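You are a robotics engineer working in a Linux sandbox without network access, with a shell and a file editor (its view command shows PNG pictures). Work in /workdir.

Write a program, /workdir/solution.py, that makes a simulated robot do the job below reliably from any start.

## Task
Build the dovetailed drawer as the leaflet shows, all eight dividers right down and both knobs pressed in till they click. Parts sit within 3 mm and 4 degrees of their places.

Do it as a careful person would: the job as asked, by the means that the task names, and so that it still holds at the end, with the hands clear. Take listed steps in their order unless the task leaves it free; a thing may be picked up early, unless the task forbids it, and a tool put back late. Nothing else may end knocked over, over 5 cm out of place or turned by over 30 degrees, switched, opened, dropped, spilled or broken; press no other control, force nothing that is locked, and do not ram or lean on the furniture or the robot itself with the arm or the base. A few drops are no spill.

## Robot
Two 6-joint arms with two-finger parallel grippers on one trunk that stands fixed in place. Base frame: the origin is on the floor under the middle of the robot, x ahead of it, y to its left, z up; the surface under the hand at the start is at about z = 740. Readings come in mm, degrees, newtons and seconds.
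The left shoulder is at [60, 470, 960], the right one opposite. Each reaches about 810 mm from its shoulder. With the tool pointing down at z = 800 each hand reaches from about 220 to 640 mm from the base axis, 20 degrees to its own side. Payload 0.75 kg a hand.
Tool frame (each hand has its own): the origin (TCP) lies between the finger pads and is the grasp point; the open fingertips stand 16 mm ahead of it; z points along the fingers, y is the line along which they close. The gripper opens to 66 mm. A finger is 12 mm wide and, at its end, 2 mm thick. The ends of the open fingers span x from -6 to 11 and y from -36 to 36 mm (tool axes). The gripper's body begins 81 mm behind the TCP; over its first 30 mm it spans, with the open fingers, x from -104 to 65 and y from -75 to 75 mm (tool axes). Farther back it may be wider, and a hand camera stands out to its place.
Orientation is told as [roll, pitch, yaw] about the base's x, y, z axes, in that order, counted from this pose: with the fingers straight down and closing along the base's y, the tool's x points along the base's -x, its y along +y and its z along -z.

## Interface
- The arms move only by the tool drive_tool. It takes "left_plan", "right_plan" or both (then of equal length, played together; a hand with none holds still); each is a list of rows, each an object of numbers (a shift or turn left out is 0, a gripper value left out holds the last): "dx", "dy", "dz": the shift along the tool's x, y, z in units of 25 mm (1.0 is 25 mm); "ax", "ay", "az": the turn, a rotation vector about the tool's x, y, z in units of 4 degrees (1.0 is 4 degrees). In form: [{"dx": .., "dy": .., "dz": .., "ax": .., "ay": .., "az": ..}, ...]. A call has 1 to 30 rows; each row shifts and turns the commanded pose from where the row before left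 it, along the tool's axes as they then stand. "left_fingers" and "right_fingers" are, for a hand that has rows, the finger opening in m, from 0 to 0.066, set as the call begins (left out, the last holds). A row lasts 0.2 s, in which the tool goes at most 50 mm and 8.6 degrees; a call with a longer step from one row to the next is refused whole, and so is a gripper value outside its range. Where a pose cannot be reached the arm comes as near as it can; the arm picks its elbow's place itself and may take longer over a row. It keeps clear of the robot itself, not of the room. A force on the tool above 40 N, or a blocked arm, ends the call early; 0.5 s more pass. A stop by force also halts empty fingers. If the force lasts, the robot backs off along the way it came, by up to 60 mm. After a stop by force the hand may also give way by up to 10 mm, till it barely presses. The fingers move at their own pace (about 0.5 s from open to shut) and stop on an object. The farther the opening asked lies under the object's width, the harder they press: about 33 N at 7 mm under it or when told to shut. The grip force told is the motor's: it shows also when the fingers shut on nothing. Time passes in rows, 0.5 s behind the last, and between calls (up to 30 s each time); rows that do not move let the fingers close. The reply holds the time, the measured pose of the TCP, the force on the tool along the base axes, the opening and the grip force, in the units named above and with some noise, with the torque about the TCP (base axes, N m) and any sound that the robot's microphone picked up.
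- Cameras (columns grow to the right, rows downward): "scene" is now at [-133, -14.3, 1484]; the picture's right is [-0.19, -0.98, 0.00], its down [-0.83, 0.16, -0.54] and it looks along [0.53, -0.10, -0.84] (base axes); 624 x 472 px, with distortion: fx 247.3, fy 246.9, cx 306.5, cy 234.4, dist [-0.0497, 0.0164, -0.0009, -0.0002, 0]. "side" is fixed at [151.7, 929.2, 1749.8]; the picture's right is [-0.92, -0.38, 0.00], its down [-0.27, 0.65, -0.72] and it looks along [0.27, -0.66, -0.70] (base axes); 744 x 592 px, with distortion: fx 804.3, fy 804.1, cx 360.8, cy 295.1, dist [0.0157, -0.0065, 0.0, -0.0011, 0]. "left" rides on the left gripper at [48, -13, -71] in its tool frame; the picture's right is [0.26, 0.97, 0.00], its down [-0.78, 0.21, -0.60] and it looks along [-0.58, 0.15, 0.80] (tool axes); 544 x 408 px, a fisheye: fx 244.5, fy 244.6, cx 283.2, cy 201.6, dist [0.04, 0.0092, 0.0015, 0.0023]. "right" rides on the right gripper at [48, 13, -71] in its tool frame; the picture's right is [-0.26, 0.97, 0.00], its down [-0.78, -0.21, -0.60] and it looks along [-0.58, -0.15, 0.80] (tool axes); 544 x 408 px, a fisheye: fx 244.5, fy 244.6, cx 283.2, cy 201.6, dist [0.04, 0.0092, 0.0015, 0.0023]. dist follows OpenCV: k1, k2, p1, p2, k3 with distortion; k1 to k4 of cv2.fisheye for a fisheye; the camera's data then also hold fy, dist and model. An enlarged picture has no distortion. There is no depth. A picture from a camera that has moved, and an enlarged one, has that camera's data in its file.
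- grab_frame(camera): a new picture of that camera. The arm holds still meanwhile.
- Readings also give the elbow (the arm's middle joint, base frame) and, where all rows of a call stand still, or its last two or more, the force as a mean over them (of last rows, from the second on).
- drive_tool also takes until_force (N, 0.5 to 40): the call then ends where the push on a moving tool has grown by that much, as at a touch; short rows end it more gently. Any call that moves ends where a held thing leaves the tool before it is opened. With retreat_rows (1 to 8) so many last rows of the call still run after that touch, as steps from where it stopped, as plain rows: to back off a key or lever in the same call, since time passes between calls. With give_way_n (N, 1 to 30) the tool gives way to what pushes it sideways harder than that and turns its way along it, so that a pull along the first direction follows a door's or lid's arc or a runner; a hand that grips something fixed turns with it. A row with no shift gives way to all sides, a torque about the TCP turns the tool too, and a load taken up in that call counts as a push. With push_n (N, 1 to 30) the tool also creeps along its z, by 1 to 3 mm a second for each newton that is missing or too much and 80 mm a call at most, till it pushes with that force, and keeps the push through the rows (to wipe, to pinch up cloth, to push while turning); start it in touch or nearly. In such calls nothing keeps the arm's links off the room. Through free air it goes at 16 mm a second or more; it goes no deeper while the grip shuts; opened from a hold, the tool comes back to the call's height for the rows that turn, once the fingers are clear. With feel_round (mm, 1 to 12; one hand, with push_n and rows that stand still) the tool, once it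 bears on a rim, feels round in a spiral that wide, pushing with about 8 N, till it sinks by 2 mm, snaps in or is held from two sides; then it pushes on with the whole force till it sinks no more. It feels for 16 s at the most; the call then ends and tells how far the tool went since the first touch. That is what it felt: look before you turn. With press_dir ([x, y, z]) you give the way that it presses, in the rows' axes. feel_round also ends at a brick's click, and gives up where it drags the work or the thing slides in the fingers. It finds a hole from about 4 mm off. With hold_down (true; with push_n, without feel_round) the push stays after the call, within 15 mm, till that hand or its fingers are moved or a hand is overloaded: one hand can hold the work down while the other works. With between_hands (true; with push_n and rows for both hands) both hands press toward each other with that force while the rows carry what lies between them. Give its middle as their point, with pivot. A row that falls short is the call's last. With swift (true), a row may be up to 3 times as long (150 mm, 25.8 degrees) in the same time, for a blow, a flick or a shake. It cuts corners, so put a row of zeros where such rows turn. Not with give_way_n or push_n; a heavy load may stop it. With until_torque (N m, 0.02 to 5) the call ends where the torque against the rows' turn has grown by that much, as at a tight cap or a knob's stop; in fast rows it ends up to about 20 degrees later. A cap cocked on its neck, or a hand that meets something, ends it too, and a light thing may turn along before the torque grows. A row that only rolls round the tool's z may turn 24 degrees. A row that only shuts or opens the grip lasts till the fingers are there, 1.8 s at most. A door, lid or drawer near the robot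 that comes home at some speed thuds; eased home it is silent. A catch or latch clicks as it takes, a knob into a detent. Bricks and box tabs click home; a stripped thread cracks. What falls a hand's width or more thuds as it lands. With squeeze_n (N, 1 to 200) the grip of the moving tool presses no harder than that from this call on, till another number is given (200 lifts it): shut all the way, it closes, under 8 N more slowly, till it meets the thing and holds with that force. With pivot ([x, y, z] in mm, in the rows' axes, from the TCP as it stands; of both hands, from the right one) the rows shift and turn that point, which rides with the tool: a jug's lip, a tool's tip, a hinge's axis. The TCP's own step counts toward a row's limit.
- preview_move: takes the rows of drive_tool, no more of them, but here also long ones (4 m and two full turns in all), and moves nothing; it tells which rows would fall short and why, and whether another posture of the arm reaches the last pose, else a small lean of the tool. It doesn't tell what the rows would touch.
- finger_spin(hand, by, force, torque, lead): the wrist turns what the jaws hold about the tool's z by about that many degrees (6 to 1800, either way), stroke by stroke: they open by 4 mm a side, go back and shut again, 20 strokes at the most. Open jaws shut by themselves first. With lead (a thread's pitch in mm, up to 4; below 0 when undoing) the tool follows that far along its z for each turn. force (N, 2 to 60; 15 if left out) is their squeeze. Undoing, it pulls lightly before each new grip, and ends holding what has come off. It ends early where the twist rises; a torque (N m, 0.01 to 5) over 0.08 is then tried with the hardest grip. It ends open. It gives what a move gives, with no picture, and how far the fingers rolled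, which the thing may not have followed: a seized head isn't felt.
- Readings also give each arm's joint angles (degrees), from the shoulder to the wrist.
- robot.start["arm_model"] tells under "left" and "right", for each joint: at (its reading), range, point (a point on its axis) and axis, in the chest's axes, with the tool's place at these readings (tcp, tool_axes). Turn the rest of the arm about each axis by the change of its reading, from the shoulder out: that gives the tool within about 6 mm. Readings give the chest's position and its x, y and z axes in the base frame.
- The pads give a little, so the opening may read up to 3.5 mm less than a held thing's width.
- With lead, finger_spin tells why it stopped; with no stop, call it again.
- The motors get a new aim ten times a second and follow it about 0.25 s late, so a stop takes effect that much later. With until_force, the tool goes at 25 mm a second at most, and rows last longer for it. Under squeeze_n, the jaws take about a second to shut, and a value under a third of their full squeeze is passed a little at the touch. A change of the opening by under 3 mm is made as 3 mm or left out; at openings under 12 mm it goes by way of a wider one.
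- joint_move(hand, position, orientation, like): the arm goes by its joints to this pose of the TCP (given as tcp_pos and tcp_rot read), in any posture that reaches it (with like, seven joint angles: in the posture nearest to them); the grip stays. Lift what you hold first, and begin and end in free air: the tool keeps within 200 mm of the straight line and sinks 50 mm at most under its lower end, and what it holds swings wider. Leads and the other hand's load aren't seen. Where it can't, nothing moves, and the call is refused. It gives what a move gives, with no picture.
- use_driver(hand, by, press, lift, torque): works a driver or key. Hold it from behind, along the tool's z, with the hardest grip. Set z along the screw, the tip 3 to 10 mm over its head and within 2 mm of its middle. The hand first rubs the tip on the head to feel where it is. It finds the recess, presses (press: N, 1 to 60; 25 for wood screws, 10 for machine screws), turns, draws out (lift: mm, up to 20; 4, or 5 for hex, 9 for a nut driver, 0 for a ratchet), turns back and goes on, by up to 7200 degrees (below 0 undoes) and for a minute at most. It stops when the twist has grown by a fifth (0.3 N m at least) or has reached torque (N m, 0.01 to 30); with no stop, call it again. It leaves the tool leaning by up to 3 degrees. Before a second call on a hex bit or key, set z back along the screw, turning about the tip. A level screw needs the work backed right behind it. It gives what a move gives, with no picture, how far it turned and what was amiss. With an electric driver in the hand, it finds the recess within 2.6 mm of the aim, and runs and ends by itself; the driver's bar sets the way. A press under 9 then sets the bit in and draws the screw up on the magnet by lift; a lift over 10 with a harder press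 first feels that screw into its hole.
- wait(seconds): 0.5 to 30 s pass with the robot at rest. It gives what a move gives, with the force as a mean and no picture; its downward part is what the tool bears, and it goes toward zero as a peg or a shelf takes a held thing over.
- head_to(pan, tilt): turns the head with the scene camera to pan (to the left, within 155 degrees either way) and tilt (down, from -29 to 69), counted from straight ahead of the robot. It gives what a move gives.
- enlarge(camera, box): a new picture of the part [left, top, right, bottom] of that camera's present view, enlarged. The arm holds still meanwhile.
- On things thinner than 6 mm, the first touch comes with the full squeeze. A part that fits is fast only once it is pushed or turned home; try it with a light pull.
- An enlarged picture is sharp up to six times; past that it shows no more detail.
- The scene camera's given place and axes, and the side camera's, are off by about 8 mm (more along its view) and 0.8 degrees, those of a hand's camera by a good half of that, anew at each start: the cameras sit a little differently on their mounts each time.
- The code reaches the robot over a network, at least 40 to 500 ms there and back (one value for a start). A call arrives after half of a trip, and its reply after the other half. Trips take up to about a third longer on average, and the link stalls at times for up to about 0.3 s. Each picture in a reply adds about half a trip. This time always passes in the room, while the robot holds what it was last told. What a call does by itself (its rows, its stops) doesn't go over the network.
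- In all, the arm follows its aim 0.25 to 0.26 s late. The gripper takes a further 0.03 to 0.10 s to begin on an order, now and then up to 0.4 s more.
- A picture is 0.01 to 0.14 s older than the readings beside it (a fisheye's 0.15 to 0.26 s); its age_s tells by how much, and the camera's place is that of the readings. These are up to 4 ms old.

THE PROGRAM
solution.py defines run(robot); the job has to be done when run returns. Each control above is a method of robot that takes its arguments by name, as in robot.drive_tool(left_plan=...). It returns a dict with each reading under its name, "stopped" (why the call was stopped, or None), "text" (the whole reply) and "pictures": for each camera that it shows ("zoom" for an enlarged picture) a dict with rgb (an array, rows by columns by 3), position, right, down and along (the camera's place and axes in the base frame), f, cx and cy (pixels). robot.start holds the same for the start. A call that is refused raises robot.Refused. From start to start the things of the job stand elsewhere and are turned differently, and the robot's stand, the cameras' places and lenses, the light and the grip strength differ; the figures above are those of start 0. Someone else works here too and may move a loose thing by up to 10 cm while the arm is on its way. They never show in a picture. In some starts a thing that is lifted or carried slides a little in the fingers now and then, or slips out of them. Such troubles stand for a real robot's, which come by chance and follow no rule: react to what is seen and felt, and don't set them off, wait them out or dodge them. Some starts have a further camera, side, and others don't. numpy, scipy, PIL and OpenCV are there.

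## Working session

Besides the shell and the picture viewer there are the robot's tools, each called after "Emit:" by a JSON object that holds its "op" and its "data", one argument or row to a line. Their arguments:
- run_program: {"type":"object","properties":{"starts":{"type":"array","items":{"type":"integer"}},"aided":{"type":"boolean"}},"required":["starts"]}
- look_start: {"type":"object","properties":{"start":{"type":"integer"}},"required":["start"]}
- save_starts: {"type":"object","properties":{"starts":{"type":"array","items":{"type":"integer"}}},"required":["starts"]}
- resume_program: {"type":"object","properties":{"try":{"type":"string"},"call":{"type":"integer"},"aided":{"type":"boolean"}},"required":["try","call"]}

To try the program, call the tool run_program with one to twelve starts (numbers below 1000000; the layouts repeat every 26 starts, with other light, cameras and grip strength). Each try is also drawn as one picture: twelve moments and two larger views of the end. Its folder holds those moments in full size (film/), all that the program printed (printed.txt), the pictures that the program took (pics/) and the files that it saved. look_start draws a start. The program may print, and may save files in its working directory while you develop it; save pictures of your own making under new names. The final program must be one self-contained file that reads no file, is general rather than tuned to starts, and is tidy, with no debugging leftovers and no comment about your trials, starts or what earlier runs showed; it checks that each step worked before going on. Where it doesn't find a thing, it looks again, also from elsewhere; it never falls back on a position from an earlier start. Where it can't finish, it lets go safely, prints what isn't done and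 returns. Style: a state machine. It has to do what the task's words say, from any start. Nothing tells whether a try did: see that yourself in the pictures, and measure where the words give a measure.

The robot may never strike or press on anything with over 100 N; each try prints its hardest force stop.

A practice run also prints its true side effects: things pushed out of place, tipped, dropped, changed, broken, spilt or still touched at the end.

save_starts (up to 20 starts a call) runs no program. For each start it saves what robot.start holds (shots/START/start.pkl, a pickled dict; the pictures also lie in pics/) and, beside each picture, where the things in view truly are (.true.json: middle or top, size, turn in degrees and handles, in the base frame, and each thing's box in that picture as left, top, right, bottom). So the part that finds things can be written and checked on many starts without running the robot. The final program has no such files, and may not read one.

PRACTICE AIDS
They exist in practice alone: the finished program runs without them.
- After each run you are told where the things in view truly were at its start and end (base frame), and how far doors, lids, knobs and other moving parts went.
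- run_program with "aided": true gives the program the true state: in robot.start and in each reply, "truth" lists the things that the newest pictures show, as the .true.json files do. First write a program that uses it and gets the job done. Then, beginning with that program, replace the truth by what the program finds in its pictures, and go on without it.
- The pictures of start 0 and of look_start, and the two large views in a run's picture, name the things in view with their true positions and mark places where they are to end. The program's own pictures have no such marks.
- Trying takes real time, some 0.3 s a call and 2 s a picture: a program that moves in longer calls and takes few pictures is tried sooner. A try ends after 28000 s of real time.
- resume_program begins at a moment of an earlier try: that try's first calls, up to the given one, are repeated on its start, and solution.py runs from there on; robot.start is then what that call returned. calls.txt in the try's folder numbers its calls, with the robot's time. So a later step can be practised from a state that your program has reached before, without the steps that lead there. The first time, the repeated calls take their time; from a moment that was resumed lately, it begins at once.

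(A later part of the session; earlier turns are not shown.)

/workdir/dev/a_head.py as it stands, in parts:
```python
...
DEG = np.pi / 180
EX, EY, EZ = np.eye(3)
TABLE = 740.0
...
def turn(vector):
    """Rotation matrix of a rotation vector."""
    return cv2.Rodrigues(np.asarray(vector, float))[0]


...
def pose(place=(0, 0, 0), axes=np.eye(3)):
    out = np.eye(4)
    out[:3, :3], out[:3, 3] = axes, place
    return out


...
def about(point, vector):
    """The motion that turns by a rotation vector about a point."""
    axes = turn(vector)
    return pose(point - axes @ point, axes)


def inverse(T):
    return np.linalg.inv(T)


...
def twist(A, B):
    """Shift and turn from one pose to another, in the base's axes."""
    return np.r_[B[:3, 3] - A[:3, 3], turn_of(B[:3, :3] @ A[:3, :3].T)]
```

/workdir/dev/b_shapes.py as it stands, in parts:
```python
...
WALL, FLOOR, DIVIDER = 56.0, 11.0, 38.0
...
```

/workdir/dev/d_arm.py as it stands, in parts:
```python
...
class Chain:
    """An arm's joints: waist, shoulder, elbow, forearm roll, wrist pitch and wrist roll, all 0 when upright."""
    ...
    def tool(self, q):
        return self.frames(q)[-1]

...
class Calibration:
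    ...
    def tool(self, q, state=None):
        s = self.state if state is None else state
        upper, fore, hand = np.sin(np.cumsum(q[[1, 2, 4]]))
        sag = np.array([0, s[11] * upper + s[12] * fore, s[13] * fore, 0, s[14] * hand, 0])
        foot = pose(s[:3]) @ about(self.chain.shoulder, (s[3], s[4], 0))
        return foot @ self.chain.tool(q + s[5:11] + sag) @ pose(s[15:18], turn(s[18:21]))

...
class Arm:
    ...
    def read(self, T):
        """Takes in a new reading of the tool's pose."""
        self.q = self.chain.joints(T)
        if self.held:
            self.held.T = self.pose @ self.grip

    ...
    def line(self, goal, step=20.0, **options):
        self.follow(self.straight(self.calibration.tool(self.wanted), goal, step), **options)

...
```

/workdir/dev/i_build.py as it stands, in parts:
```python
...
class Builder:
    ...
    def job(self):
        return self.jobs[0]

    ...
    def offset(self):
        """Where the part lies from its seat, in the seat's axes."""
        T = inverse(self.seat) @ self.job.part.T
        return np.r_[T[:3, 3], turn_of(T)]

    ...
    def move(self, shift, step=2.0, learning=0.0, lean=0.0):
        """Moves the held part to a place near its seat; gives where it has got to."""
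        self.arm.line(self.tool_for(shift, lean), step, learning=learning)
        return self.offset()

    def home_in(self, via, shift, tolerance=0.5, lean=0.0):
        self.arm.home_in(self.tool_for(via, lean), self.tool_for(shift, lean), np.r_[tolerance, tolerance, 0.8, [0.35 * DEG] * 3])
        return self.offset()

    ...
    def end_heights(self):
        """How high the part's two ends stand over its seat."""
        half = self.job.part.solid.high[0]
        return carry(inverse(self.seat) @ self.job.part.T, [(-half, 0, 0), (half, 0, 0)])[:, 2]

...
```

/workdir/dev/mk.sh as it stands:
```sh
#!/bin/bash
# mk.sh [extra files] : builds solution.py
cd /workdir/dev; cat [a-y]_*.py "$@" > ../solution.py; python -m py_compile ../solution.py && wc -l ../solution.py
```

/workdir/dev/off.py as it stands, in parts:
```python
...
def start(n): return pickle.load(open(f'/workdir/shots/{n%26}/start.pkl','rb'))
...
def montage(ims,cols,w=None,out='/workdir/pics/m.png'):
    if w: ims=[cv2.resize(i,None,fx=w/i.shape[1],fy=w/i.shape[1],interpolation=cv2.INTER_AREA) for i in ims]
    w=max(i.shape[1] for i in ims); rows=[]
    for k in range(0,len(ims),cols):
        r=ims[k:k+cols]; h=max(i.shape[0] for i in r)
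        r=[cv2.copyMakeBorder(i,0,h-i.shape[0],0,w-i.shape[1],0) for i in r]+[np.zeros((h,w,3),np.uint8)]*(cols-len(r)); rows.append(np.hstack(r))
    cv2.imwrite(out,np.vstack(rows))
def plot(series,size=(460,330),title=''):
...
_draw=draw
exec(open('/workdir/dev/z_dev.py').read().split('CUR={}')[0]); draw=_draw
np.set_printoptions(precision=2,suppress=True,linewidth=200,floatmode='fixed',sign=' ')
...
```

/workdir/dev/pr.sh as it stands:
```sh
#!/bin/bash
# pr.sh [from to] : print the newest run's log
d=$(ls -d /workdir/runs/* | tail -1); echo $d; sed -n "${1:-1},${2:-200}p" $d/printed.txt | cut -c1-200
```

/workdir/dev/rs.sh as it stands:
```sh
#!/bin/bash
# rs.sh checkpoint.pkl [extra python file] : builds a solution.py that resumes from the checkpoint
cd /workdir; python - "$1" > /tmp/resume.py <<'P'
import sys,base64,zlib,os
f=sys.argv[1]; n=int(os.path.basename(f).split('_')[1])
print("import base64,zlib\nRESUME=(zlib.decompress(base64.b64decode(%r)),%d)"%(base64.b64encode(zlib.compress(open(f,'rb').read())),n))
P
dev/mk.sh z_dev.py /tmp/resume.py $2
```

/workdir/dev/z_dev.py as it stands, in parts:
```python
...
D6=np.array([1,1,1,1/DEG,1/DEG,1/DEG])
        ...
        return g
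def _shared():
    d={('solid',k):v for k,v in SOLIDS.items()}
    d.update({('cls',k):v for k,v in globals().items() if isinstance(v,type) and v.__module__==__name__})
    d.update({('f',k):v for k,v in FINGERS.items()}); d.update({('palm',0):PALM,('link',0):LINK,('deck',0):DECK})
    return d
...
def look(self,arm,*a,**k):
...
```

Emit:
{"op": "resume_program", "data": {
  "try": "026_start0",
  "call": 262
}}

```text
start 0: the program ran to its end; ended at 761 s after 110 calls; force stops 0; side effects: drawer long0 is still touched; picture: runs/027_start0/film.png
truly, at the start (base frame, mm): oak drawer bottom middle [594.0, -27.0, 745.0], turned -17.0 degrees; dovetailed side middle [572.0, 128.0, 768.0], turned -108.0 degrees; dovetailed side middle [576.0, -176.0, 768.0], turned 85.0 degrees; ash back board middle [518.0, 373.0, 768.0], turned -25.0 degrees; walnut face board middle [606.0, -478.0, 768.0], turned -169.0 degrees; long divider middle [526.0, 263.0, 767.0], turned 0.0 degrees; long divider middle [526.0, 228.0, 767.0], turned 0.0 degrees; long divider middle [525.0, 193.0, 767.0], turned 0.0 degrees; short divider middle [563.0, -266.0, 767.0], turned -2.0 degrees; short divider middle [562.0, -301.0, 767.0], turned -2.0 degrees; short divider middle [561.0, -336.0, 767.0], turned -2.0 degrees; short divider middle [560.0, -371.0, 767.0], turned -2.0 degrees; short divider middle [559.0, -406.0, 767.0], turned -2.0 degrees; turned knob middle [714.0, -283.0, 760.0], turned -72.0 degrees; turned knob middle [732.0, -340.0, 760.0], turned -72.0 degrees; wide grooved holder middle [561.0, -336.0, 749.0], turned -92.0 degrees
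truly, at the end (base frame, mm): oak drawer bottom middle [376.0, -17.0, 745.0], turned 0.0 degrees; dovetailed side middle [254.0, -17.0, 768.0], turned 0.0 degrees; dovetailed side middle [497.0, -17.0, 768.0], turned 180.0 degrees; ash back board middle [375.0, 67.0, 768.0], turned 180.0 degrees; walnut face board middle [376.0, -103.0, 768.0], turned 0.0 degrees; long divider middle [374.0, -17.0, 828.0], turned 0.0 degrees; long divider middle [376.0, -56.0, 770.0], turned 0.0 degrees; long divider middle [525.0, 195.0, 767.0], turned 0.0 degrees; short divider middle [563.0, -266.0, 767.0], turned -2.0 degrees; short divider middle [562.0, -301.0, 767.0], turned -2.0 degrees; short divider middle [561.0, -336.0, 767.0], turned -2.0 degrees; short divider middle [560.0, -371.0, 767.0], turned -2.0 degrees; short divider middle [559.0, -406.0, 767.0], turned -2.0 degrees; turned knob middle [435.0, -119.0, 768.0], turned 0.0 degrees; turned knob middle [317.0, -119.0, 768.0], turned 0.0 degrees; narrow grooved holder middle [525.0, 230.0, 749.0], turned -91.0 degrees
]  off [-2.1  3.1 38.8  0.5  2.1  0.1] 3s
TRIAL 0 -2 22 [-0.6  6.9 48.5] [-1.7  4.2 42.6] [-1.6  3.8 38.0] ends [ 43.0  34.5]
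  look 316 corr [-0.3  1.1 -0.3 -0.2  0.0 -0.2] sup 0.73 0.78 part 0.56/287 grip [-0.1 -0.1  0.0  0.1  1.0  0.2]  off [ 0.1  6.0 51.8 22.0  0.7 -0.0] 3s
  look 322 corr [ 0.2  1.0 -0.5  0.0 -0.0  0.0] sup 0.73 0.79 part 0.57/225 grip [ 0.0  0.0  0.3 -0.2 -0.4 -0.0]  off [ 0.9 -0.5 34.6  0.3 -0.2  0.2] 3s
TRIAL 2.2 0 22 [  2.0   3.7  47.7] [  0.5   2.7  43.3] [ 1.2 -0.4 35.6] ends [ 34.1  35.1]
  look 326 corr [-0.1  1.0 -0.2 -0.1 -0.1 -0.0] sup 0.73 0.79 part 0.59/279 grip [ 0.1  0.0 -0.2  0.1 -0.3 -0.0]  off [ 1.0  5.8 51.5 21.8 -0.3  0.1] 3s
  look 331 corr [-0.3  0.9 -0.4 -0.0 -0.0  0.0] sup 0.73 0.80 part 0.59/232 grip [-0.6  0.0  0.2 -0.1  2.6 -0.1]  off [-3.7  0.3 37.5  0.4  3.1  0.1] 4s
TRIAL -2.2 0 22 [-2.2  4.5 48.6] [-2.2  1.8 41.1] [-2.9  1.1 37.2] ends [ 43.9  31.1]
  look 335 corr [-0.1  1.0 -0.4  0.0 -0.1 -0.1] sup 0.73 0.78 part 0.58/301 grip [-0.0 -0.0 -0.1  0.2  0.4  0.0]  off [-0.5  4.8 51.3 21.3  0.5 -0.1] 3s
  look 340 corr [-0.4  0.9 -0.2 -0.0 -0.0 -0.0] sup 0.72 0.80 part 0.58/241 grip [-0.0 -0.0  0.1 -0.2 -0.2  0.0]  off [ 0.6  0.2 34.6  0.6 -0.1  0.1] 3s
TRIAL 0 0 22 [-0.1  4.9 47.9] [-1.1  3.0 44.6] [-0.1  0.9 35.0] ends [ 34.4  34.8]
  look 344 corr [-0.3  1.0 -0.3  0.0 -0.0  0.0] sup 0.73 0.78 part 0.58/335 grip [ 0.0 -0.0 -0.2  0.1  0.1  0.0]  off [ 0.2  5.8 51.6 27.5  0.0 -0.1] 3s
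  look 350 corr [-0.5  0.7 -0.1 -0.1 -0.0 -0.1] sup 0.73 0.80 part 0.59/239 grip [ 0.0  0.0  0.3 -0.1 -0.5 -0.0]  off [ 0.7  0.1 34.5  0.3 -0.2  0.2] 3s
TRIAL 0 0 28 [-0.2  4.8 48.9] [-0.2  1.8 42.8] [  0.0   0.3  35.0] ends [ 34.0  35.0]
  look 354 corr [-0.2  0.9 -0.3  0.0 -0.1 -0.1] sup 0.74 0.77 part 0.59/334 grip [ 0.0  0.0 -0.2  0.1  0.0  0.0]  off [ 0.8  5.5 51.3 27.7  0.2 -0.0] 3s
  look 360 corr [-0.4  0.9 -0.2 -0.0 -0.0 -0.0] sup 0.72 0.79 part 0.58/236 grip [-0.0 -0.0  0.3 -0.2 -0.3  0.0]  off [ 0.8 -0.5 34.7  0.4  0.1  0.1] 3s
TRIAL 1.2 1 28 [  1.6   3.7  48.7] [  0.6   1.4  43.1] [ 0.5 -0.8 35.2] ends [ 34.8  34.6]
  look 364 corr [-0.1  0.9 -0.2  0.0 -0.0 -0.0] sup 0.73 0.77 part 0.58/333 grip [ 0.1 -0.0 -0.3  0.1 -0.1 -0.0]  off [ 0.8  5.2 51.5 27.6 -0.2  0.2] 3s
  look 369 corr [-0.2  0.9 -0.3 -0.1 -0.1 -0.1] sup 0.73 0.80 part 0.60/241 grip [-0.7 -0.0  0.1  0.0  3.2  0.2]  off [-2.6  1.3 37.9  0.5  3.8 -0.4] 3s
TRIAL -1.2 -1 28 [-0.8  5.4 48.2] [-2.0  3.5 44.1] [-1.5  2.2 37.0] ends [ 45.8  30.0]
END real 319
```

```bash
cd /workdir; dev/pr.sh 1 150 | cut -c1-170 | grep -v look
```

```text
/workdir/runs/027_start0
TRIAL 0 0 22 [-0.5  4.1 48.5] [-0.1  1.9 42.1] [-0.1 -0.4 34.9] ends [ 34.1  35.2]
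TRIAL 1.2 0 22 [  1.0   4.4  47.6] [  0.9   3.1  43.8] [  1.2   3.3  44.0] ends [ 42.0  45.5]
TRIAL -1.2 0 22 [-0.9  4.7 48.0] [-2.4  3.1 43.4] [-1.8  2.2 37.8] ends [ 45.5  31.9]
TRIAL 0 2 22 [-0.3  3.0 48.6] [  0.4   0.9  43.7] [  0.8   0.1  36.6] ends [ 36.6  35.8]
TRIAL 0 -2 22 [-0.6  6.9 48.5] [-1.7  4.2 42.6] [-1.6  3.8 38.0] ends [ 43.0  34.5]
TRIAL 2.2 0 22 [  2.0   3.7  47.7] [  0.5   2.7  43.3] [ 1.2 -0.4 35.6] ends [ 34.1  35.1]
TRIAL -2.2 0 22 [-2.2  4.5 48.6] [-2.2  1.8 41.1] [-2.9  1.1 37.2] ends [ 43.9  31.1]
TRIAL 0 0 22 [-0.1  4.9 47.9] [-1.1  3.0 44.6] [-0.1  0.9 35.0] ends [ 34.4  34.8]
TRIAL 0 0 28 [-0.2  4.8 48.9] [-0.2  1.8 42.8] [  0.0   0.3  35.0] ends [ 34.0  35.0]
TRIAL 1.2 1 28 [  1.6   3.7  48.7] [  0.6   1.4  43.1] [ 0.5 -0.8 35.2] ends [ 34.8  34.6]
TRIAL -1.2 -1 28 [-0.8  5.4 48.2] [-2.0  3.5 44.1] [-1.5  2.2 37.0] ends [ 45.8  30.0]
END real 319 
```

```bash
cd /workdir; cat > /tmp/x.py <<'P'
VERBOSE=False; DUMP_LOOKS=False
def trial(b,dx,dy,dz,lean):
    onward, rim = b.onward, WALL - FLOOR
    e=EX*dx+onward*dy+EZ*dz
    b.move(EZ * (rim + 8) - 9 * onward, 6, 0.3, lean)
    b.look()
    o0=b.home_in(EZ * (rim + 7) - 12 * onward+e, EZ * (rim + 2) - 6.5 * onward+e, 0.7, lean)-np.r_[e,0,0,0]
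    log=[o0[:3]]
    aim=EZ * (rim - 3.5) + 2 * onward+e
    for k in range(3):
        o=b.move(aim, 1.5, lean=lean)-np.r_[e,0,0,0]; log.append(o[:3])
        if o[:3]@onward>-1.8 and k: break
        aim=aim+2*onward-EX*o[0]*.7-.5*EZ
    o2=b.move(EZ * (rim - 10)+e+1.5*onward, 6)
    b.look()
    print('TRIAL',dx,dy,dz,lean,*log,o2[:3],'ends',b.end_heights())
    b.move(EZ*(rim+12),4)
def PATCH(b,state):
    for a in[(0,0,0,25),(1.2,0,0,25),(-1.2,0,0,25),(0,2,0,25),(0,-2,0,25),(0,0,1.2,25),(0,0,-1.5,25),(2,0,0,25),(-2,0,0,25),(0,0,0,25)]:
        trial(b,*a)
    print('\n'*1500)
    return None
P
dev/rs.sh runs/026_start0/ck_0262_slide_down.pkl /tmp/x.py
```

```text
1732 ../solution.py
```

Emit:
{"op": "resume_program", "data": {
  "try": "026_start0",
  "call": 262
}}

```text
start 0: the program ran to its end; ended at 767 s after 112 calls; force stops 0; side effects: drawer long0 is still touched; picture: runs/028_start0/film.png
truly, at the start (base frame, mm): oak drawer bottom middle [594.0, -27.0, 745.0], turned -17.0 degrees; dovetailed side middle [572.0, 128.0, 768.0], turned -108.0 degrees; dovetailed side middle [576.0, -176.0, 768.0], turned 85.0 degrees; ash back board middle [518.0, 373.0, 768.0], turned -25.0 degrees; walnut face board middle [606.0, -478.0, 768.0], turned -169.0 degrees; long divider middle [526.0, 263.0, 767.0], turned 0.0 degrees; long divider middle [526.0, 228.0, 767.0], turned 0.0 degrees; long divider middle [525.0, 193.0, 767.0], turned 0.0 degrees; short divider middle [563.0, -266.0, 767.0], turned -2.0 degrees; short divider middle [562.0, -301.0, 767.0], turned -2.0 degrees; short divider middle [561.0, -336.0, 767.0], turned -2.0 degrees; short divider middle [560.0, -371.0, 767.0], turned -2.0 degrees; short divider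 middle [559.0, -406.0, 767.0], turned -2.0 degrees; turned knob middle [714.0, -283.0, 760.0], turned -72.0 degrees; turned knob middle [732.0, -340.0, 760.0], turned -72.0 degrees; wide grooved holder middle [561.0, -336.0, 749.0], turned -92.0 degrees
truly, at the end (base frame, mm): oak drawer bottom middle [376.0, -17.0, 745.0], turned 0.0 degrees; dovetailed side middle [255.0, -16.0, 768.0], turned 0.0 degrees; dovetailed side middle [498.0, -18.0, 768.0], turned 180.0 degrees; ash back board middle [377.0, 66.0, 768.0], turned 180.0 degrees; walnut face board middle [376.0, -103.0, 768.0], turned 0.0 degrees; long divider middle [378.0, -17.0, 829.0], turned 0.0 degrees; long divider middle [376.0, -56.0, 770.0], turned 0.0 degrees; long divider middle [525.0, 195.0, 767.0], turned 0.0 degrees; short divider middle [563.0, -266.0, 767.0], turned -2.0 degrees; short divider middle [562.0, -301.0, 767.0], turned -2.0 degrees; short divider middle [561.0, -336.0, 767.0], turned -2.0 degrees; short divider middle [560.0, -371.0, 767.0], turned -2.0 degrees; short divider middle [559.0, -406.0, 767.0], turned -2.0 degrees; turned knob middle [435.0, -120.0, 768.0], turned 0.0 degrees; turned knob middle [317.0, -119.0, 768.0], turned 0.0 degrees; narrow grooved holder middle [525.0, 230.0, 749.0], turned -91.0 degrees
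  0.3 -2.4 -0.3]  off [ 2.5 -1.6 42.8  0.2 -2.0  0.6] 3s
TRIAL 2 0 0 25 [-0.7  5.8 47.8] [-0.8 -0.0 45.0] [-0.0 -2.3 45.3] [ 0.9 -0.3 43.6] ends [ 38.7  46.9]
  look 355 corr [-0.1  1.0 -0.4 -0.1  0.0 -0.1] sup 0.72 0.77 part 0.58/331 grip [-0.4 -0.1  0.1 -0.0  2.1  0.2]  off [-2.1  6.9 53.6 24.7  2.2  0.2] 3s
  look 361 corr [-0.3  0.7 -0.2  0.1 -0.1  0.0] sup 0.72 0.79 part 0.56/244 grip [-0.3  0.0  0.2 -0.2  1.0 -0.1]  off [-3.8 -1.2 38.3  0.2  1.7  0.4] 3s
TRIAL -2 0 0 25 [  0.6   6.4  48.2] [  0.6   0.3  44.8] [ 0.5 -0.9 45.2] [-3.8 -0.7 38.3] ends [ 41.7  34.8]
  look 365 corr [-0.2  0.9 -0.2 -0.0 -0.0 -0.0] sup 0.71 0.77 part 0.58/331 grip [-0.3 -0.1 -0.1 -0.0  1.6  0.1]  off [-0.2  7.4 53.5 24.5  2.0  0.0] 3s
  look 371 corr [-0.3  0.7 -0.2  0.0 -0.1 -0.0] sup 0.72 0.80 part 0.58/256 grip [-0.5  0.0  0.4 -0.0  1.5 -0.1]  off [-2.7 -1.6 38.3  0.1  2.0  0.3] 3s
TRIAL 0 0 0 25 [  0.1   6.0  48.0] [ 0.1 -0.1 44.8] [ 0.2 -0.7 45.5] [-2.5 -1.1 38.4] ends [ 42.4  34.3]







































































































































































































































































































































































































































































































































































































































































































































































































































































































































































































































































































































































































































































































































































































































































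





















































































END real 286
```

```bash
cd /workdir; dev/pr.sh 1 150 | cut -c1-200 | grep TRIAL
```

```text
TRIAL 0 0 0 25 [-0.0  6.6 48.3] [ 0.4 -0.4 45.6] [ 0.5 -1.9 46.1] [-1.5 -1.5 39.3] ends [ 42.1  37.2]
TRIAL 1.2 0 0 25 [  0.0   5.9  48.7] [ 0.4 -0.9 45.3] [-0.1 -3.0 45.6] [ 0.6 -0.5 43.6] ends [ 41.5  45.6]
TRIAL -1.2 0 0 25 [  0.6   6.3  48.3] [  1.2   0.1  44.9] [ 1.3 -1.2 45.6] [-2.4 -1.5 37.8] ends [ 42.0  33.9]
TRIAL 0 2 0 25 [  0.6   6.4  47.9] [  1.2   0.9  45.5] [ 1.0 -0.8 45.7] [ 0.1 -1.0 43.6] ends [ 39.7  46.1]
TRIAL 0 -2 0 25 [  0.9   5.9  47.3] [ 0.7 -1.2 44.0] [ 1.3 -1.7 44.7] [  0.1   0.5  36.3] ends [ 34.8  36.1]
TRIAL 0 0 1.2 25 [-0.5  5.7 48.4] [ 0.8 -0.8 44.8] [ 0.5 -2.5 45.1] [-2.2 -1.4 40.8] ends [ 43.1  37.6]
TRIAL 0 0 -1.5 25 [-0.8  5.9 48.4] [-0.4  0.4 45.4] [ 0.1 -0.4 45.6] [-0.7 -1.2 33.3] ends [ 32.3  33.3]
TRIAL 2 0 0 25 [-0.7  5.8 47.8] [-0.8 -0.0 45.0] [-0.0 -2.3 45.3] [ 0.9 -0.3 43.6] ends [ 38.7  46.9]
TRIAL -2 0 0 25 [  0.6   6.4  48.2] [  0.6   0.3  44.8] [ 0.5 -0.9 45.2] [-3.8 -0.7 38.3] ends [ 41.7  34.8]
TRIAL 0 0 0 25 [  0.1   6.0  48.0] [ 0.1 -0.1 44.8] [ 0.2 -0.7 45.5] [-2.5 -1.1 38.4] ends [ 42.4  34.3]
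```

```bash
cd /workdir; cat > /tmp/x.py <<'P'
VERBOSE=False; DUMP_LOOKS=False
def swayed(b,x,y,z,pitch,e,yaw):
    seat=b.seat
    T=seat@pose(np.array((x,0,z))+e,turn(EY*pitch)@turn(EZ*yaw*DEG))@inverse(b.arm.grip)
    wrist=T[:3,3]-b.arm.chain.palm*T[:3,2]
    return about(wrist,seat[:3,0]*y/(wrist[2]-TABLE-WALL))@T
def trial(b,dx,dy,yaw,amp,drop):
    rim=WALL-FLOOR; arm=b.arm; half=b.job.part.solid.high[0]
    e=EX*dx+EY*dy
    lead=np.sign((b.seat[:3,3]-arm.chain.shoulder)@b.seat[:3,0]); pitch=lead*5/half
    P=lambda x,y,z:swayed(b,x*lead,y,rim+z,pitch,e,yaw)
    arm.line(P(-2,-amp,14),6)
    b.look()
    arm.home_in(P(-2,-amp,14),P(-.6,-amp,8),np.r_[.6,.6,.8,[.35*DEG]*3])
    log=[b.offset()[:3]-e]
    z,y=8,-amp
    while z>-11:
        z-=drop; y=-y
        arm.line(P(np.interp(z,[-2,2],[1.2,-.6]),y,z),1.0,learning=0); log.append(b.offset()[:3]-e)
    b.look()
    print('TRIAL',dx,dy,yaw,amp,drop,'lead',lead,*log,'ends',b.end_heights())
    b.move(EZ*(rim+16),4)
def PATCH(b,state):
    for a in[(0,0,0,2.5,3),(1,0,0,2.5,3),(-1,0,0,2.5,3),(0,1,0,2.5,3),(0,-1,0,2.5,3),(0,0,.5,2.5,3),(0,0,-.5,2.5,3),(0,0,0,2.5,3)]:
        trial(b,*a)
    return None
P
sed -i 's/^def run(robot):\n    t=time/XX/' dev/z_dev.py
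python - <<'P'
s=open('/workdir/dev/z_dev.py').read()
s=s.replace("def _shared():","""import builtins
_LOG=open('log.txt','w') if __name__!='__main__' and 'load' not in globals() else None
def print(*a,**k):
    if _LOG: builtins.print(*a,**k,file=_LOG,flush=True)
    else: builtins.print(*a,**k)
def _shared():""",1)
open('/workdir/dev/z_dev.py','w').write(s)
P
sed -i 's/printed.txt/log.txt/' dev/pr.sh
dev/rs.sh runs/026_start0/ck_0262_slide_down.pkl /tmp/x.py
```

```text
1741 ../solution.py
```

Emit:
{"op": "resume_program", "data": {
  "try": "026_start0",
  "call": 262
}}

```text
start 0: the program ran to its end; ended at 789 s after 139 calls; force stops 0; side effects: drawer long0 is still touched; picture: runs/029_start0/film.png
truly, at the start (base frame, mm): oak drawer bottom middle [594.0, -27.0, 745.0], turned -17.0 degrees; dovetailed side middle [572.0, 128.0, 768.0], turned -108.0 degrees; dovetailed side middle [576.0, -176.0, 768.0], turned 85.0 degrees; ash back board middle [518.0, 373.0, 768.0], turned -25.0 degrees; walnut face board middle [606.0, -478.0, 768.0], turned -169.0 degrees; long divider middle [526.0, 263.0, 767.0], turned 0.0 degrees; long divider middle [526.0, 228.0, 767.0], turned 0.0 degrees; long divider middle [525.0, 193.0, 767.0], turned 0.0 degrees; short divider middle [563.0, -266.0, 767.0], turned -2.0 degrees; short divider middle [562.0, -301.0, 767.0], turned -2.0 degrees; short divider middle [561.0, -336.0, 767.0], turned -2.0 degrees; short divider middle [560.0, -371.0, 767.0], turned -2.0 degrees; short divider middle [559.0, -406.0, 767.0], turned -2.0 degrees; turned knob middle [714.0, -283.0, 760.0], turned -72.0 degrees; turned knob middle [732.0, -340.0, 760.0], turned -72.0 degrees; wide grooved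 holder middle [561.0, -336.0, 749.0], turned -92.0 degrees
truly, at the end (base frame, mm): oak drawer bottom middle [379.0, -20.0, 745.0], turned -1.0 degrees; dovetailed side middle [257.0, -19.0, 768.0], turned -1.0 degrees; dovetailed side middle [500.0, -21.0, 768.0], turned 180.0 degrees; ash back board middle [379.0, 64.0, 768.0], turned 179.0 degrees; walnut face board middle [378.0, -105.0, 768.0], turned -1.0 degrees; long divider middle [373.0, -19.0, 830.0], turned -1.0 degrees; long divider middle [379.0, -59.0, 770.0], turned 0.0 degrees; long divider middle [525.0, 195.0, 767.0], turned 0.0 degrees; short divider middle [563.0, -266.0, 767.0], turned -2.0 degrees; short divider middle [562.0, -301.0, 767.0], turned -2.0 degrees; short divider middle [561.0, -336.0, 767.0], turned -2.0 degrees; short divider middle [560.0, -371.0, 767.0], turned -2.0 degrees; short divider middle [559.0, -406.0, 767.0], turned -2.0 degrees; turned knob middle [436.0, -122.0, 768.0], turned -1.0 degrees; turned knob middle [318.0, -121.0, 768.0], turned -1.0 degrees; narrow grooved holder middle [525.0, 230.0, 749.0], turned -91.0 degrees
```

```bash
cd /workdir; grep TRIAL $(ls -d runs/* | tail -1)/log.txt
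```

```text
TRIAL 0 0 0 2.5 3 lead -1.0 [ 0.3 -1.4 54.4] [-0.3  2.0 51.3] [-0.8 -2.0 48.4] [-1.5  4.7 47.5] [-0.7 -0.2 42.8] [-1.1  2.6 41.5] [-0.2  0.4 37.5] [-1.1  2.8 30.5] ends [ 36.4  27.4]
TRIAL 1 0 0 2.5 3 lead -1.0 [ 0.0 -0.7 55.6] [-0.4  1.3 49.4] [-0.1 -2.9 46.1] [-2.3  4.1 45.7] [-0.7 -0.5 41.0] [-0.7  0.4 35.1] [-0.6 -1.8 33.9] [-1.0  0.3 29.2] ends [ 24.1  32.5]
TRIAL -1 0 0 2.5 3 lead -1.0 [ 1.2 -2.1 52.8] [  2.4   0.2  47.8] [ 1.8 -2.5 44.7] [-0.8  5.7 46.4] [ 1.1 -1.0 40.7] [-0.6  2.3 39.8] [  0.4   0.4  36.2] [-0.4  1.9 31.7] ends [ 25.5  35.8]
TRIAL 0 1 0 2.5 3 lead -1.0 [ 1.1 -2.6 52.1] [  0.7   1.1  48.9] [ 1.7 -3.5 44.4] [-0.8  2.9 45.0] [-0.1 -1.4 39.7] [  0.5   0.0  35.4] [ 0.2 -1.2 33.9] [  0.8   0.0  30.1] ends [ 24.5  35.2]
TRIAL 0 -1 0 2.5 3 lead -1.0 [ 0.6 -2.1 53.3] [  1.1   1.0  49.5] [ 0.9 -1.9 47.0] [-0.8  4.6 45.7] [-0.4 -1.4 41.4] [-0.9  2.2 37.4] [ 0.4 -0.9 35.5] [-0.1  1.3 31.8] ends [ 25.7  37.2]
TRIAL 0 0 0.5 2.5 3 lead -1.0 [ 3.4 -2.4 53.0] [  2.9   1.3  48.2] [ 3.0 -3.1 44.2] [  1.9   3.9  44.5] [ 1.7 -0.5 40.4] [  0.8   1.2  38.1] [ 1.9 -2.2 34.1] [  0.5   1.0  30.0] ends [ 24.7  34.8]
TRIAL 0 0 -0.5 2.5 3 lead -1.0 [ 4.3 -3.1 50.1] [  4.3   2.6  47.9] [ 3.9 -2.0 46.8] [  2.4   6.1  45.5] [ 3.5 -2.2 40.1] [  2.3   3.1  39.6] [ 2.9 -1.9 36.2] [  1.6   1.8  34.0] ends [ 17.1  48.0]
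TRIAL 0 0 0 2.5 3 lead -1.0 [ 6.7 -1.0 54.2] [  5.4   1.2  49.8] [ 5.2 -3.5 46.1] [  4.4   2.9  44.7] [ 4.4 -1.9 39.3] [  3.5   1.8  38.8] [ 3.2 -3.1 36.1] [  2.6   0.8  33.5] ends [ 19.0  44.8]
```

```bash
cd /workdir; cat > /tmp/m2.py <<'P'
import sys
exec(open('/workdir/dev/off.py').read())
ch=Chain(start(0),'left')
for l in open(sys.argv[1]+'/moves.txt'):
    n,hand,learn,held,(q0,w,q,aim,hd)=eval(l); q0,w,q,aim,hd=map(np.array,(q0,w,q,aim,hd))
    T=lambda q:ch.tool(q*DEG)
    if T(q)[2,3]>float(sys.argv[2]): print(n,'q-aim',q-aim,hd.astype(int),'miss',twist(T(w),T(q))*D6)
P
python /tmp/m2.py runs/029_start0 0 | awk 'NR<=16 || NR>=75' | cut -c1-170
```

```text
263 q-aim [-0.15  2.66  0.71  0.13 -0.28  0.04] [ 1 -1  1 -1 -1  1] miss [-0.09 -1.00 -2.31  0.10  0.01 -0.20]
266 q-aim [-0.24 -0.04  0.71  0.02 -0.02  0.02] [ 1  1  1 -1 -1  1] miss [-1.39 -1.08 -1.26  0.18  0.17 -0.22]
267 q-aim [-0.17  0.25  0.46  0.00  0.34 -0.15] [ 1  1  1 -1 -1  1] miss [-0.19  0.62 -2.05  0.38  0.26  0.21]
268 q-aim [-0.24  0.19  0.87  0.04 -0.19 -0.09] [ 1  1  1 -1 -1  1] miss [-0.58 -0.18 -2.06 -0.03 -0.02 -0.14]
269 q-aim [-0.24  0.06  0.66  0.01  0.27 -0.24] [ 1  1  1 -1 -1  1] miss [-0.39  0.22  1.64  0.07  0.07  0.17]
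270 q-aim [-0.28  0.10  0.42  0.06  0.27 -0.29] [ 1  1  1 -1 -1  1] miss [ 0.22 -0.98  1.35 -0.14 -0.12  0.05]
271 q-aim [-0.22  0.06  0.53  0.22  0.41  0.18] [ 1  1  1 -1 -1 -1] miss [ 0.76  0.41  1.18  0.15 -0.15 -0.09]
272 q-aim [-0.16 -0.02  0.67 -0.15 -0.30  0.51] [ 1  1  1  1  1 -1] miss [ 1.32 -0.24  1.35 -0.16 -0.21 -0.37]
273 q-aim [-0.27  0.15  0.79 -0.01  0.56 -0.53] [ 1  1 -1 -1 -1  1] miss [ 0.71 -2.15  3.39 -0.33 -0.13  0.33]
274 q-aim [-0.44 -0.02  0.62 -0.10 -0.35  0.14] [ 1  1  1  1  1 -1] miss [-0.70 -2.01  1.67 -0.28 -0.30 -0.29]
275 q-aim [-0.35 -0.20  0.60  0.28  0.51 -0.02] [ 1  1  1 -1 -1 -1] miss [-0.25 -0.11  3.41  0.07 -0.24 -0.03]
276 q-aim [-0.40 -0.02  0.45 -0.40 -0.26  0.11] [ 1  1  1  1  1 -1] miss [-1.00 -2.67  2.47 -0.48 -0.09 -0.13]
277 q-aim [-0.30  0.39  0.44  0.16  0.28  0.04] [ 1  1  1 -1 -1 -1] miss [-0.15 -0.26 -1.59  0.20 -0.04 -0.04]
280 q-aim [-0.18  2.95  0.72  0.16  0.24  0.01] [ 1 -1 -1 -1  1  1] miss [ 1.91 -1.37  1.99 -0.10 -0.23 -0.16]
281 q-aim [-0.25  0.11  1.17  0.25 -0.15 -0.17] [ 1  1 -1 -1  1  1] miss [ 1.43 -1.39  2.04 -0.22 -0.37 -0.09]
284 q-aim [-0.25  0.07  0.55  0.32  0.12 -0.00] [ 1  1  1 -1 -1  1] miss [ 0.75 -0.14  0.60  0.02 -0.24 -0.25]
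359 q-aim [-0.98  0.20  0.48 -0.52 -0.41  0.10] [ 1  1  1  1  1 -1] miss [-3.02 -1.74 -0.69 -0.26 -0.16 -0.30]
360 q-aim [-0.81  0.18  0.37 -0.05  0.66 -0.11] [ 1  1  1 -1 -1  1] miss [-2.01  1.27  0.06  0.38 -0.03 -0.25]
361 q-aim [-0.88  0.26  0.40 -0.62  0.02  0.15] [ 1  1  1  1  1 -1] miss [-3.02 -0.30 -0.87  0.04  0.12 -0.21]
362 q-aim [-0.69  0.37  0.40 -0.27  0.49 -0.11] [ 1  1  1 -1 -1  1] miss [-1.61  1.53 -1.94  0.31  0.18 -0.07]
365 q-aim [-0.62  2.60  0.73 -0.71 -0.33 -0.02] [-1 -1  1  1  1 -1] miss [-3.02 -0.40  0.00 -0.27  0.06 -0.03]
366 q-aim [-1.04  0.25  0.89 -0.13  0.15 -0.24] [ 1  1 -1 -1  1  1] miss [-3.14 -1.73  1.15 -0.07 -0.20 -0.35]
369 q-aim [-0.82  0.17  0.67 -0.55  0.07 -0.12] [ 1  1  1  1 -1  1] miss [-2.39  0.82 -1.81  0.03  0.08 -0.11]
370 q-aim [-0.94 -0.07  0.67 -0.43  0.25 -0.18] [ 1  1  1  1 -1  1] miss [-3.08 -0.07  1.89  0.01 -0.12 -0.10]
371 q-aim [-0.96 -0.02  0.50 -0.50  0.30 -0.10] [ 1  1  1  1 -1  1] miss [-3.19 -0.68  0.90 -0.08 -0.01 -0.11]
372 q-aim [-1.02 -0.01  0.37 -0.38  0.40 -0.21] [ 1  1  1  1 -1  1] miss [-3.29 -0.58  0.89  0.01 -0.12 -0.00]
373 q-aim [-1.03  0.02  0.93 -0.32 -0.09 -0.24] [ 1  1  1  1 -1  1] miss [-3.68  0.63 -2.91  0.12 -0.02 -0.00]
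374 q-aim [-0.98  0.25  0.71 -0.24 -0.05 -0.15] [ 1  1  1 -1 -1  1] miss [-3.59 -0.17 -2.06  0.01  0.17  0.02]
375 q-aim [-0.96  0.04  0.77 -0.52 -0.41 -0.08] [ 1  1  1  1  1 -1] miss [-3.29 -0.43 -0.20 -0.19  0.10  0.27]
376 q-aim [-1.10  0.29  0.82 -0.25  0.10 -0.53] [ 1  1 -1 -1 -1  1] miss [-3.25 -3.31  1.43 -0.50 -0.09  0.29]
377 q-aim [-1.06  0.19  0.59 -0.58 -0.10 -0.55] [ 1  1  1  1  1 -1] miss [-4.59 -0.57 -0.80  0.01  0.29  0.67]
378 q-aim [-1.04  0.01  0.48 -0.06  0.34 -0.21] [ 1  1  1 -1 -1  1] miss [-3.50 -0.45  1.55  0.02 -0.02 -0.01]
379 q-aim [-1.02 -0.20  0.96 -0.60 -0.46 -0.48] [ 1  1  1  1  1 -1] miss [-4.09 -0.73  1.21 -0.32  0.11  0.64]
380 q-aim [-0.96 -0.07  0.56  0.02  0.44 -0.53] [ 1  1  1 -1 -1  1] miss [-2.80  0.60  1.95  0.13 -0.02  0.38]
383 q-aim [-0.99  2.75  0.32 -0.30  0.46 -0.10] [-1 -1  1  1 -1 -1] miss [-4.98 -1.01  0.40  0.13 -0.00  0.01]
384 q-aim [-1.34 -0.16  1.64  0.06 -0.37 -0.55] [ 1  1 -1 -1  1  1] miss [-5.55 -1.73  1.52 -0.19 -0.23 -0.03]
387 q-aim [-1.20  0.07  1.02 -0.24  0.15 -0.55] [ 1  1  1  1 -1  1] miss [-5.54  1.44 -2.56  0.45  0.18  0.15]
388 q-aim [-1.19 -0.20  0.96 -0.40 -0.12 -0.61] [ 1  1  1  1 -1  1] miss [-5.14 -1.36  2.14 -0.47 -0.06  0.13]
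389 q-aim [-1.27 -0.19  0.78 -0.33 -0.13 -0.61] [ 1  1  1  1 -1  1] miss [-5.14 -1.56  1.64 -0.27 -0.17 -0.04]
390 q-aim [-1.30 -0.02  0.74 -0.42  0.13 -0.52] [ 1  1  1  1 -1  1] miss [-6.15  0.14 -1.06  0.25  0.19 -0.08]
391 q-aim [-1.35 -0.16  0.73 -0.42 -0.04 -0.27] [ 1  1  1  1 -1  1] miss [-6.14 -1.07  1.15 -0.17 -0.08 -0.33]
392 q-aim [-1.17  0.03  0.47 -0.10  0.35 -0.19] [ 1  1  1 -1 -1 -1] miss [-4.75  1.04 -0.23  0.23  0.08  0.33]
393 q-aim [-1.12 -0.06  0.76 -0.50 -0.36  0.02] [ 1  1  1  1  1 -1] miss [-4.55  0.97 -0.85  0.02  0.11  0.18]
394 q-aim [-1.23  0.26  0.68 -0.27  0.75 -0.44] [ 1  1 -1 -1 -1  1] miss [-5.11 -0.60  0.78  0.15  0.19  0.31]
395 q-aim [-1.23  0.02  0.78 -0.64 -0.67 -0.44] [ 1  1  1  1  1 -1] miss [-5.56 -0.57 -1.65 -0.29  0.13  0.53]
396 q-aim [-1.17 -0.19  0.72 -0.15  0.06 -0.34] [ 1  1  1 -1 -1 -1] miss [-4.76  0.65  0.78 -0.04  0.00  0.47]
397 q-aim [-1.15 -0.15  0.57 -0.46 -0.18 -0.57] [ 1  1  1  1  1 -1] miss [-4.47  0.37  1.04 -0.11  0.02  0.74]
398 q-aim [-1.04 -0.15  0.48 -0.17  0.47 -0.06] [ 1  1  1 -1 -1 -1] miss [-3.77  1.60  1.47  0.18  0.10  0.38]
401 q-aim [-0.81  2.67  0.35 -0.84  0.16  0.16] [-1 -1  1  1 -1 -1] miss [-4.62  0.39 -0.93 -0.10  0.37  0.22]
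```

```bash
cd /workdir; cat > /tmp/m3.py <<'P'
import sys
exec(open('/workdir/dev/off.py').read())
ims=[]
for d in sys.argv[1:]:
  for H in('left','right'):
    R=[eval(l) for l in open('runs/'+d+'/moves.txt')]; R=[r for r in R if r[1]==H]
    if len(R)<5: continue
    n=[r[0] for r in R]; A=np.array([r[4] for r in R]); e=A[:,2]-A[:,3]+A[:,4]*[.12,0,.43,.13,.16,.15]
    ims.append(plot([(n,e[:,0]),(n,e[:,2]),(n,e[:,3]),(n,e[:,4])],title=d+H))
montage(ims,3)
P
python /tmp/m3.py 024_start0 025_start0 027_start0 028_start0 029_start0; grep -n "^27[0-3] " runs/029_start0/calls.txt | cut -c1-700
```

```text
270:270 538.0 s drive_tool
271:271 540.1 s drive_tool
272:272 542.4 s drive_tool
273:273 544.5 s drive_tool
```

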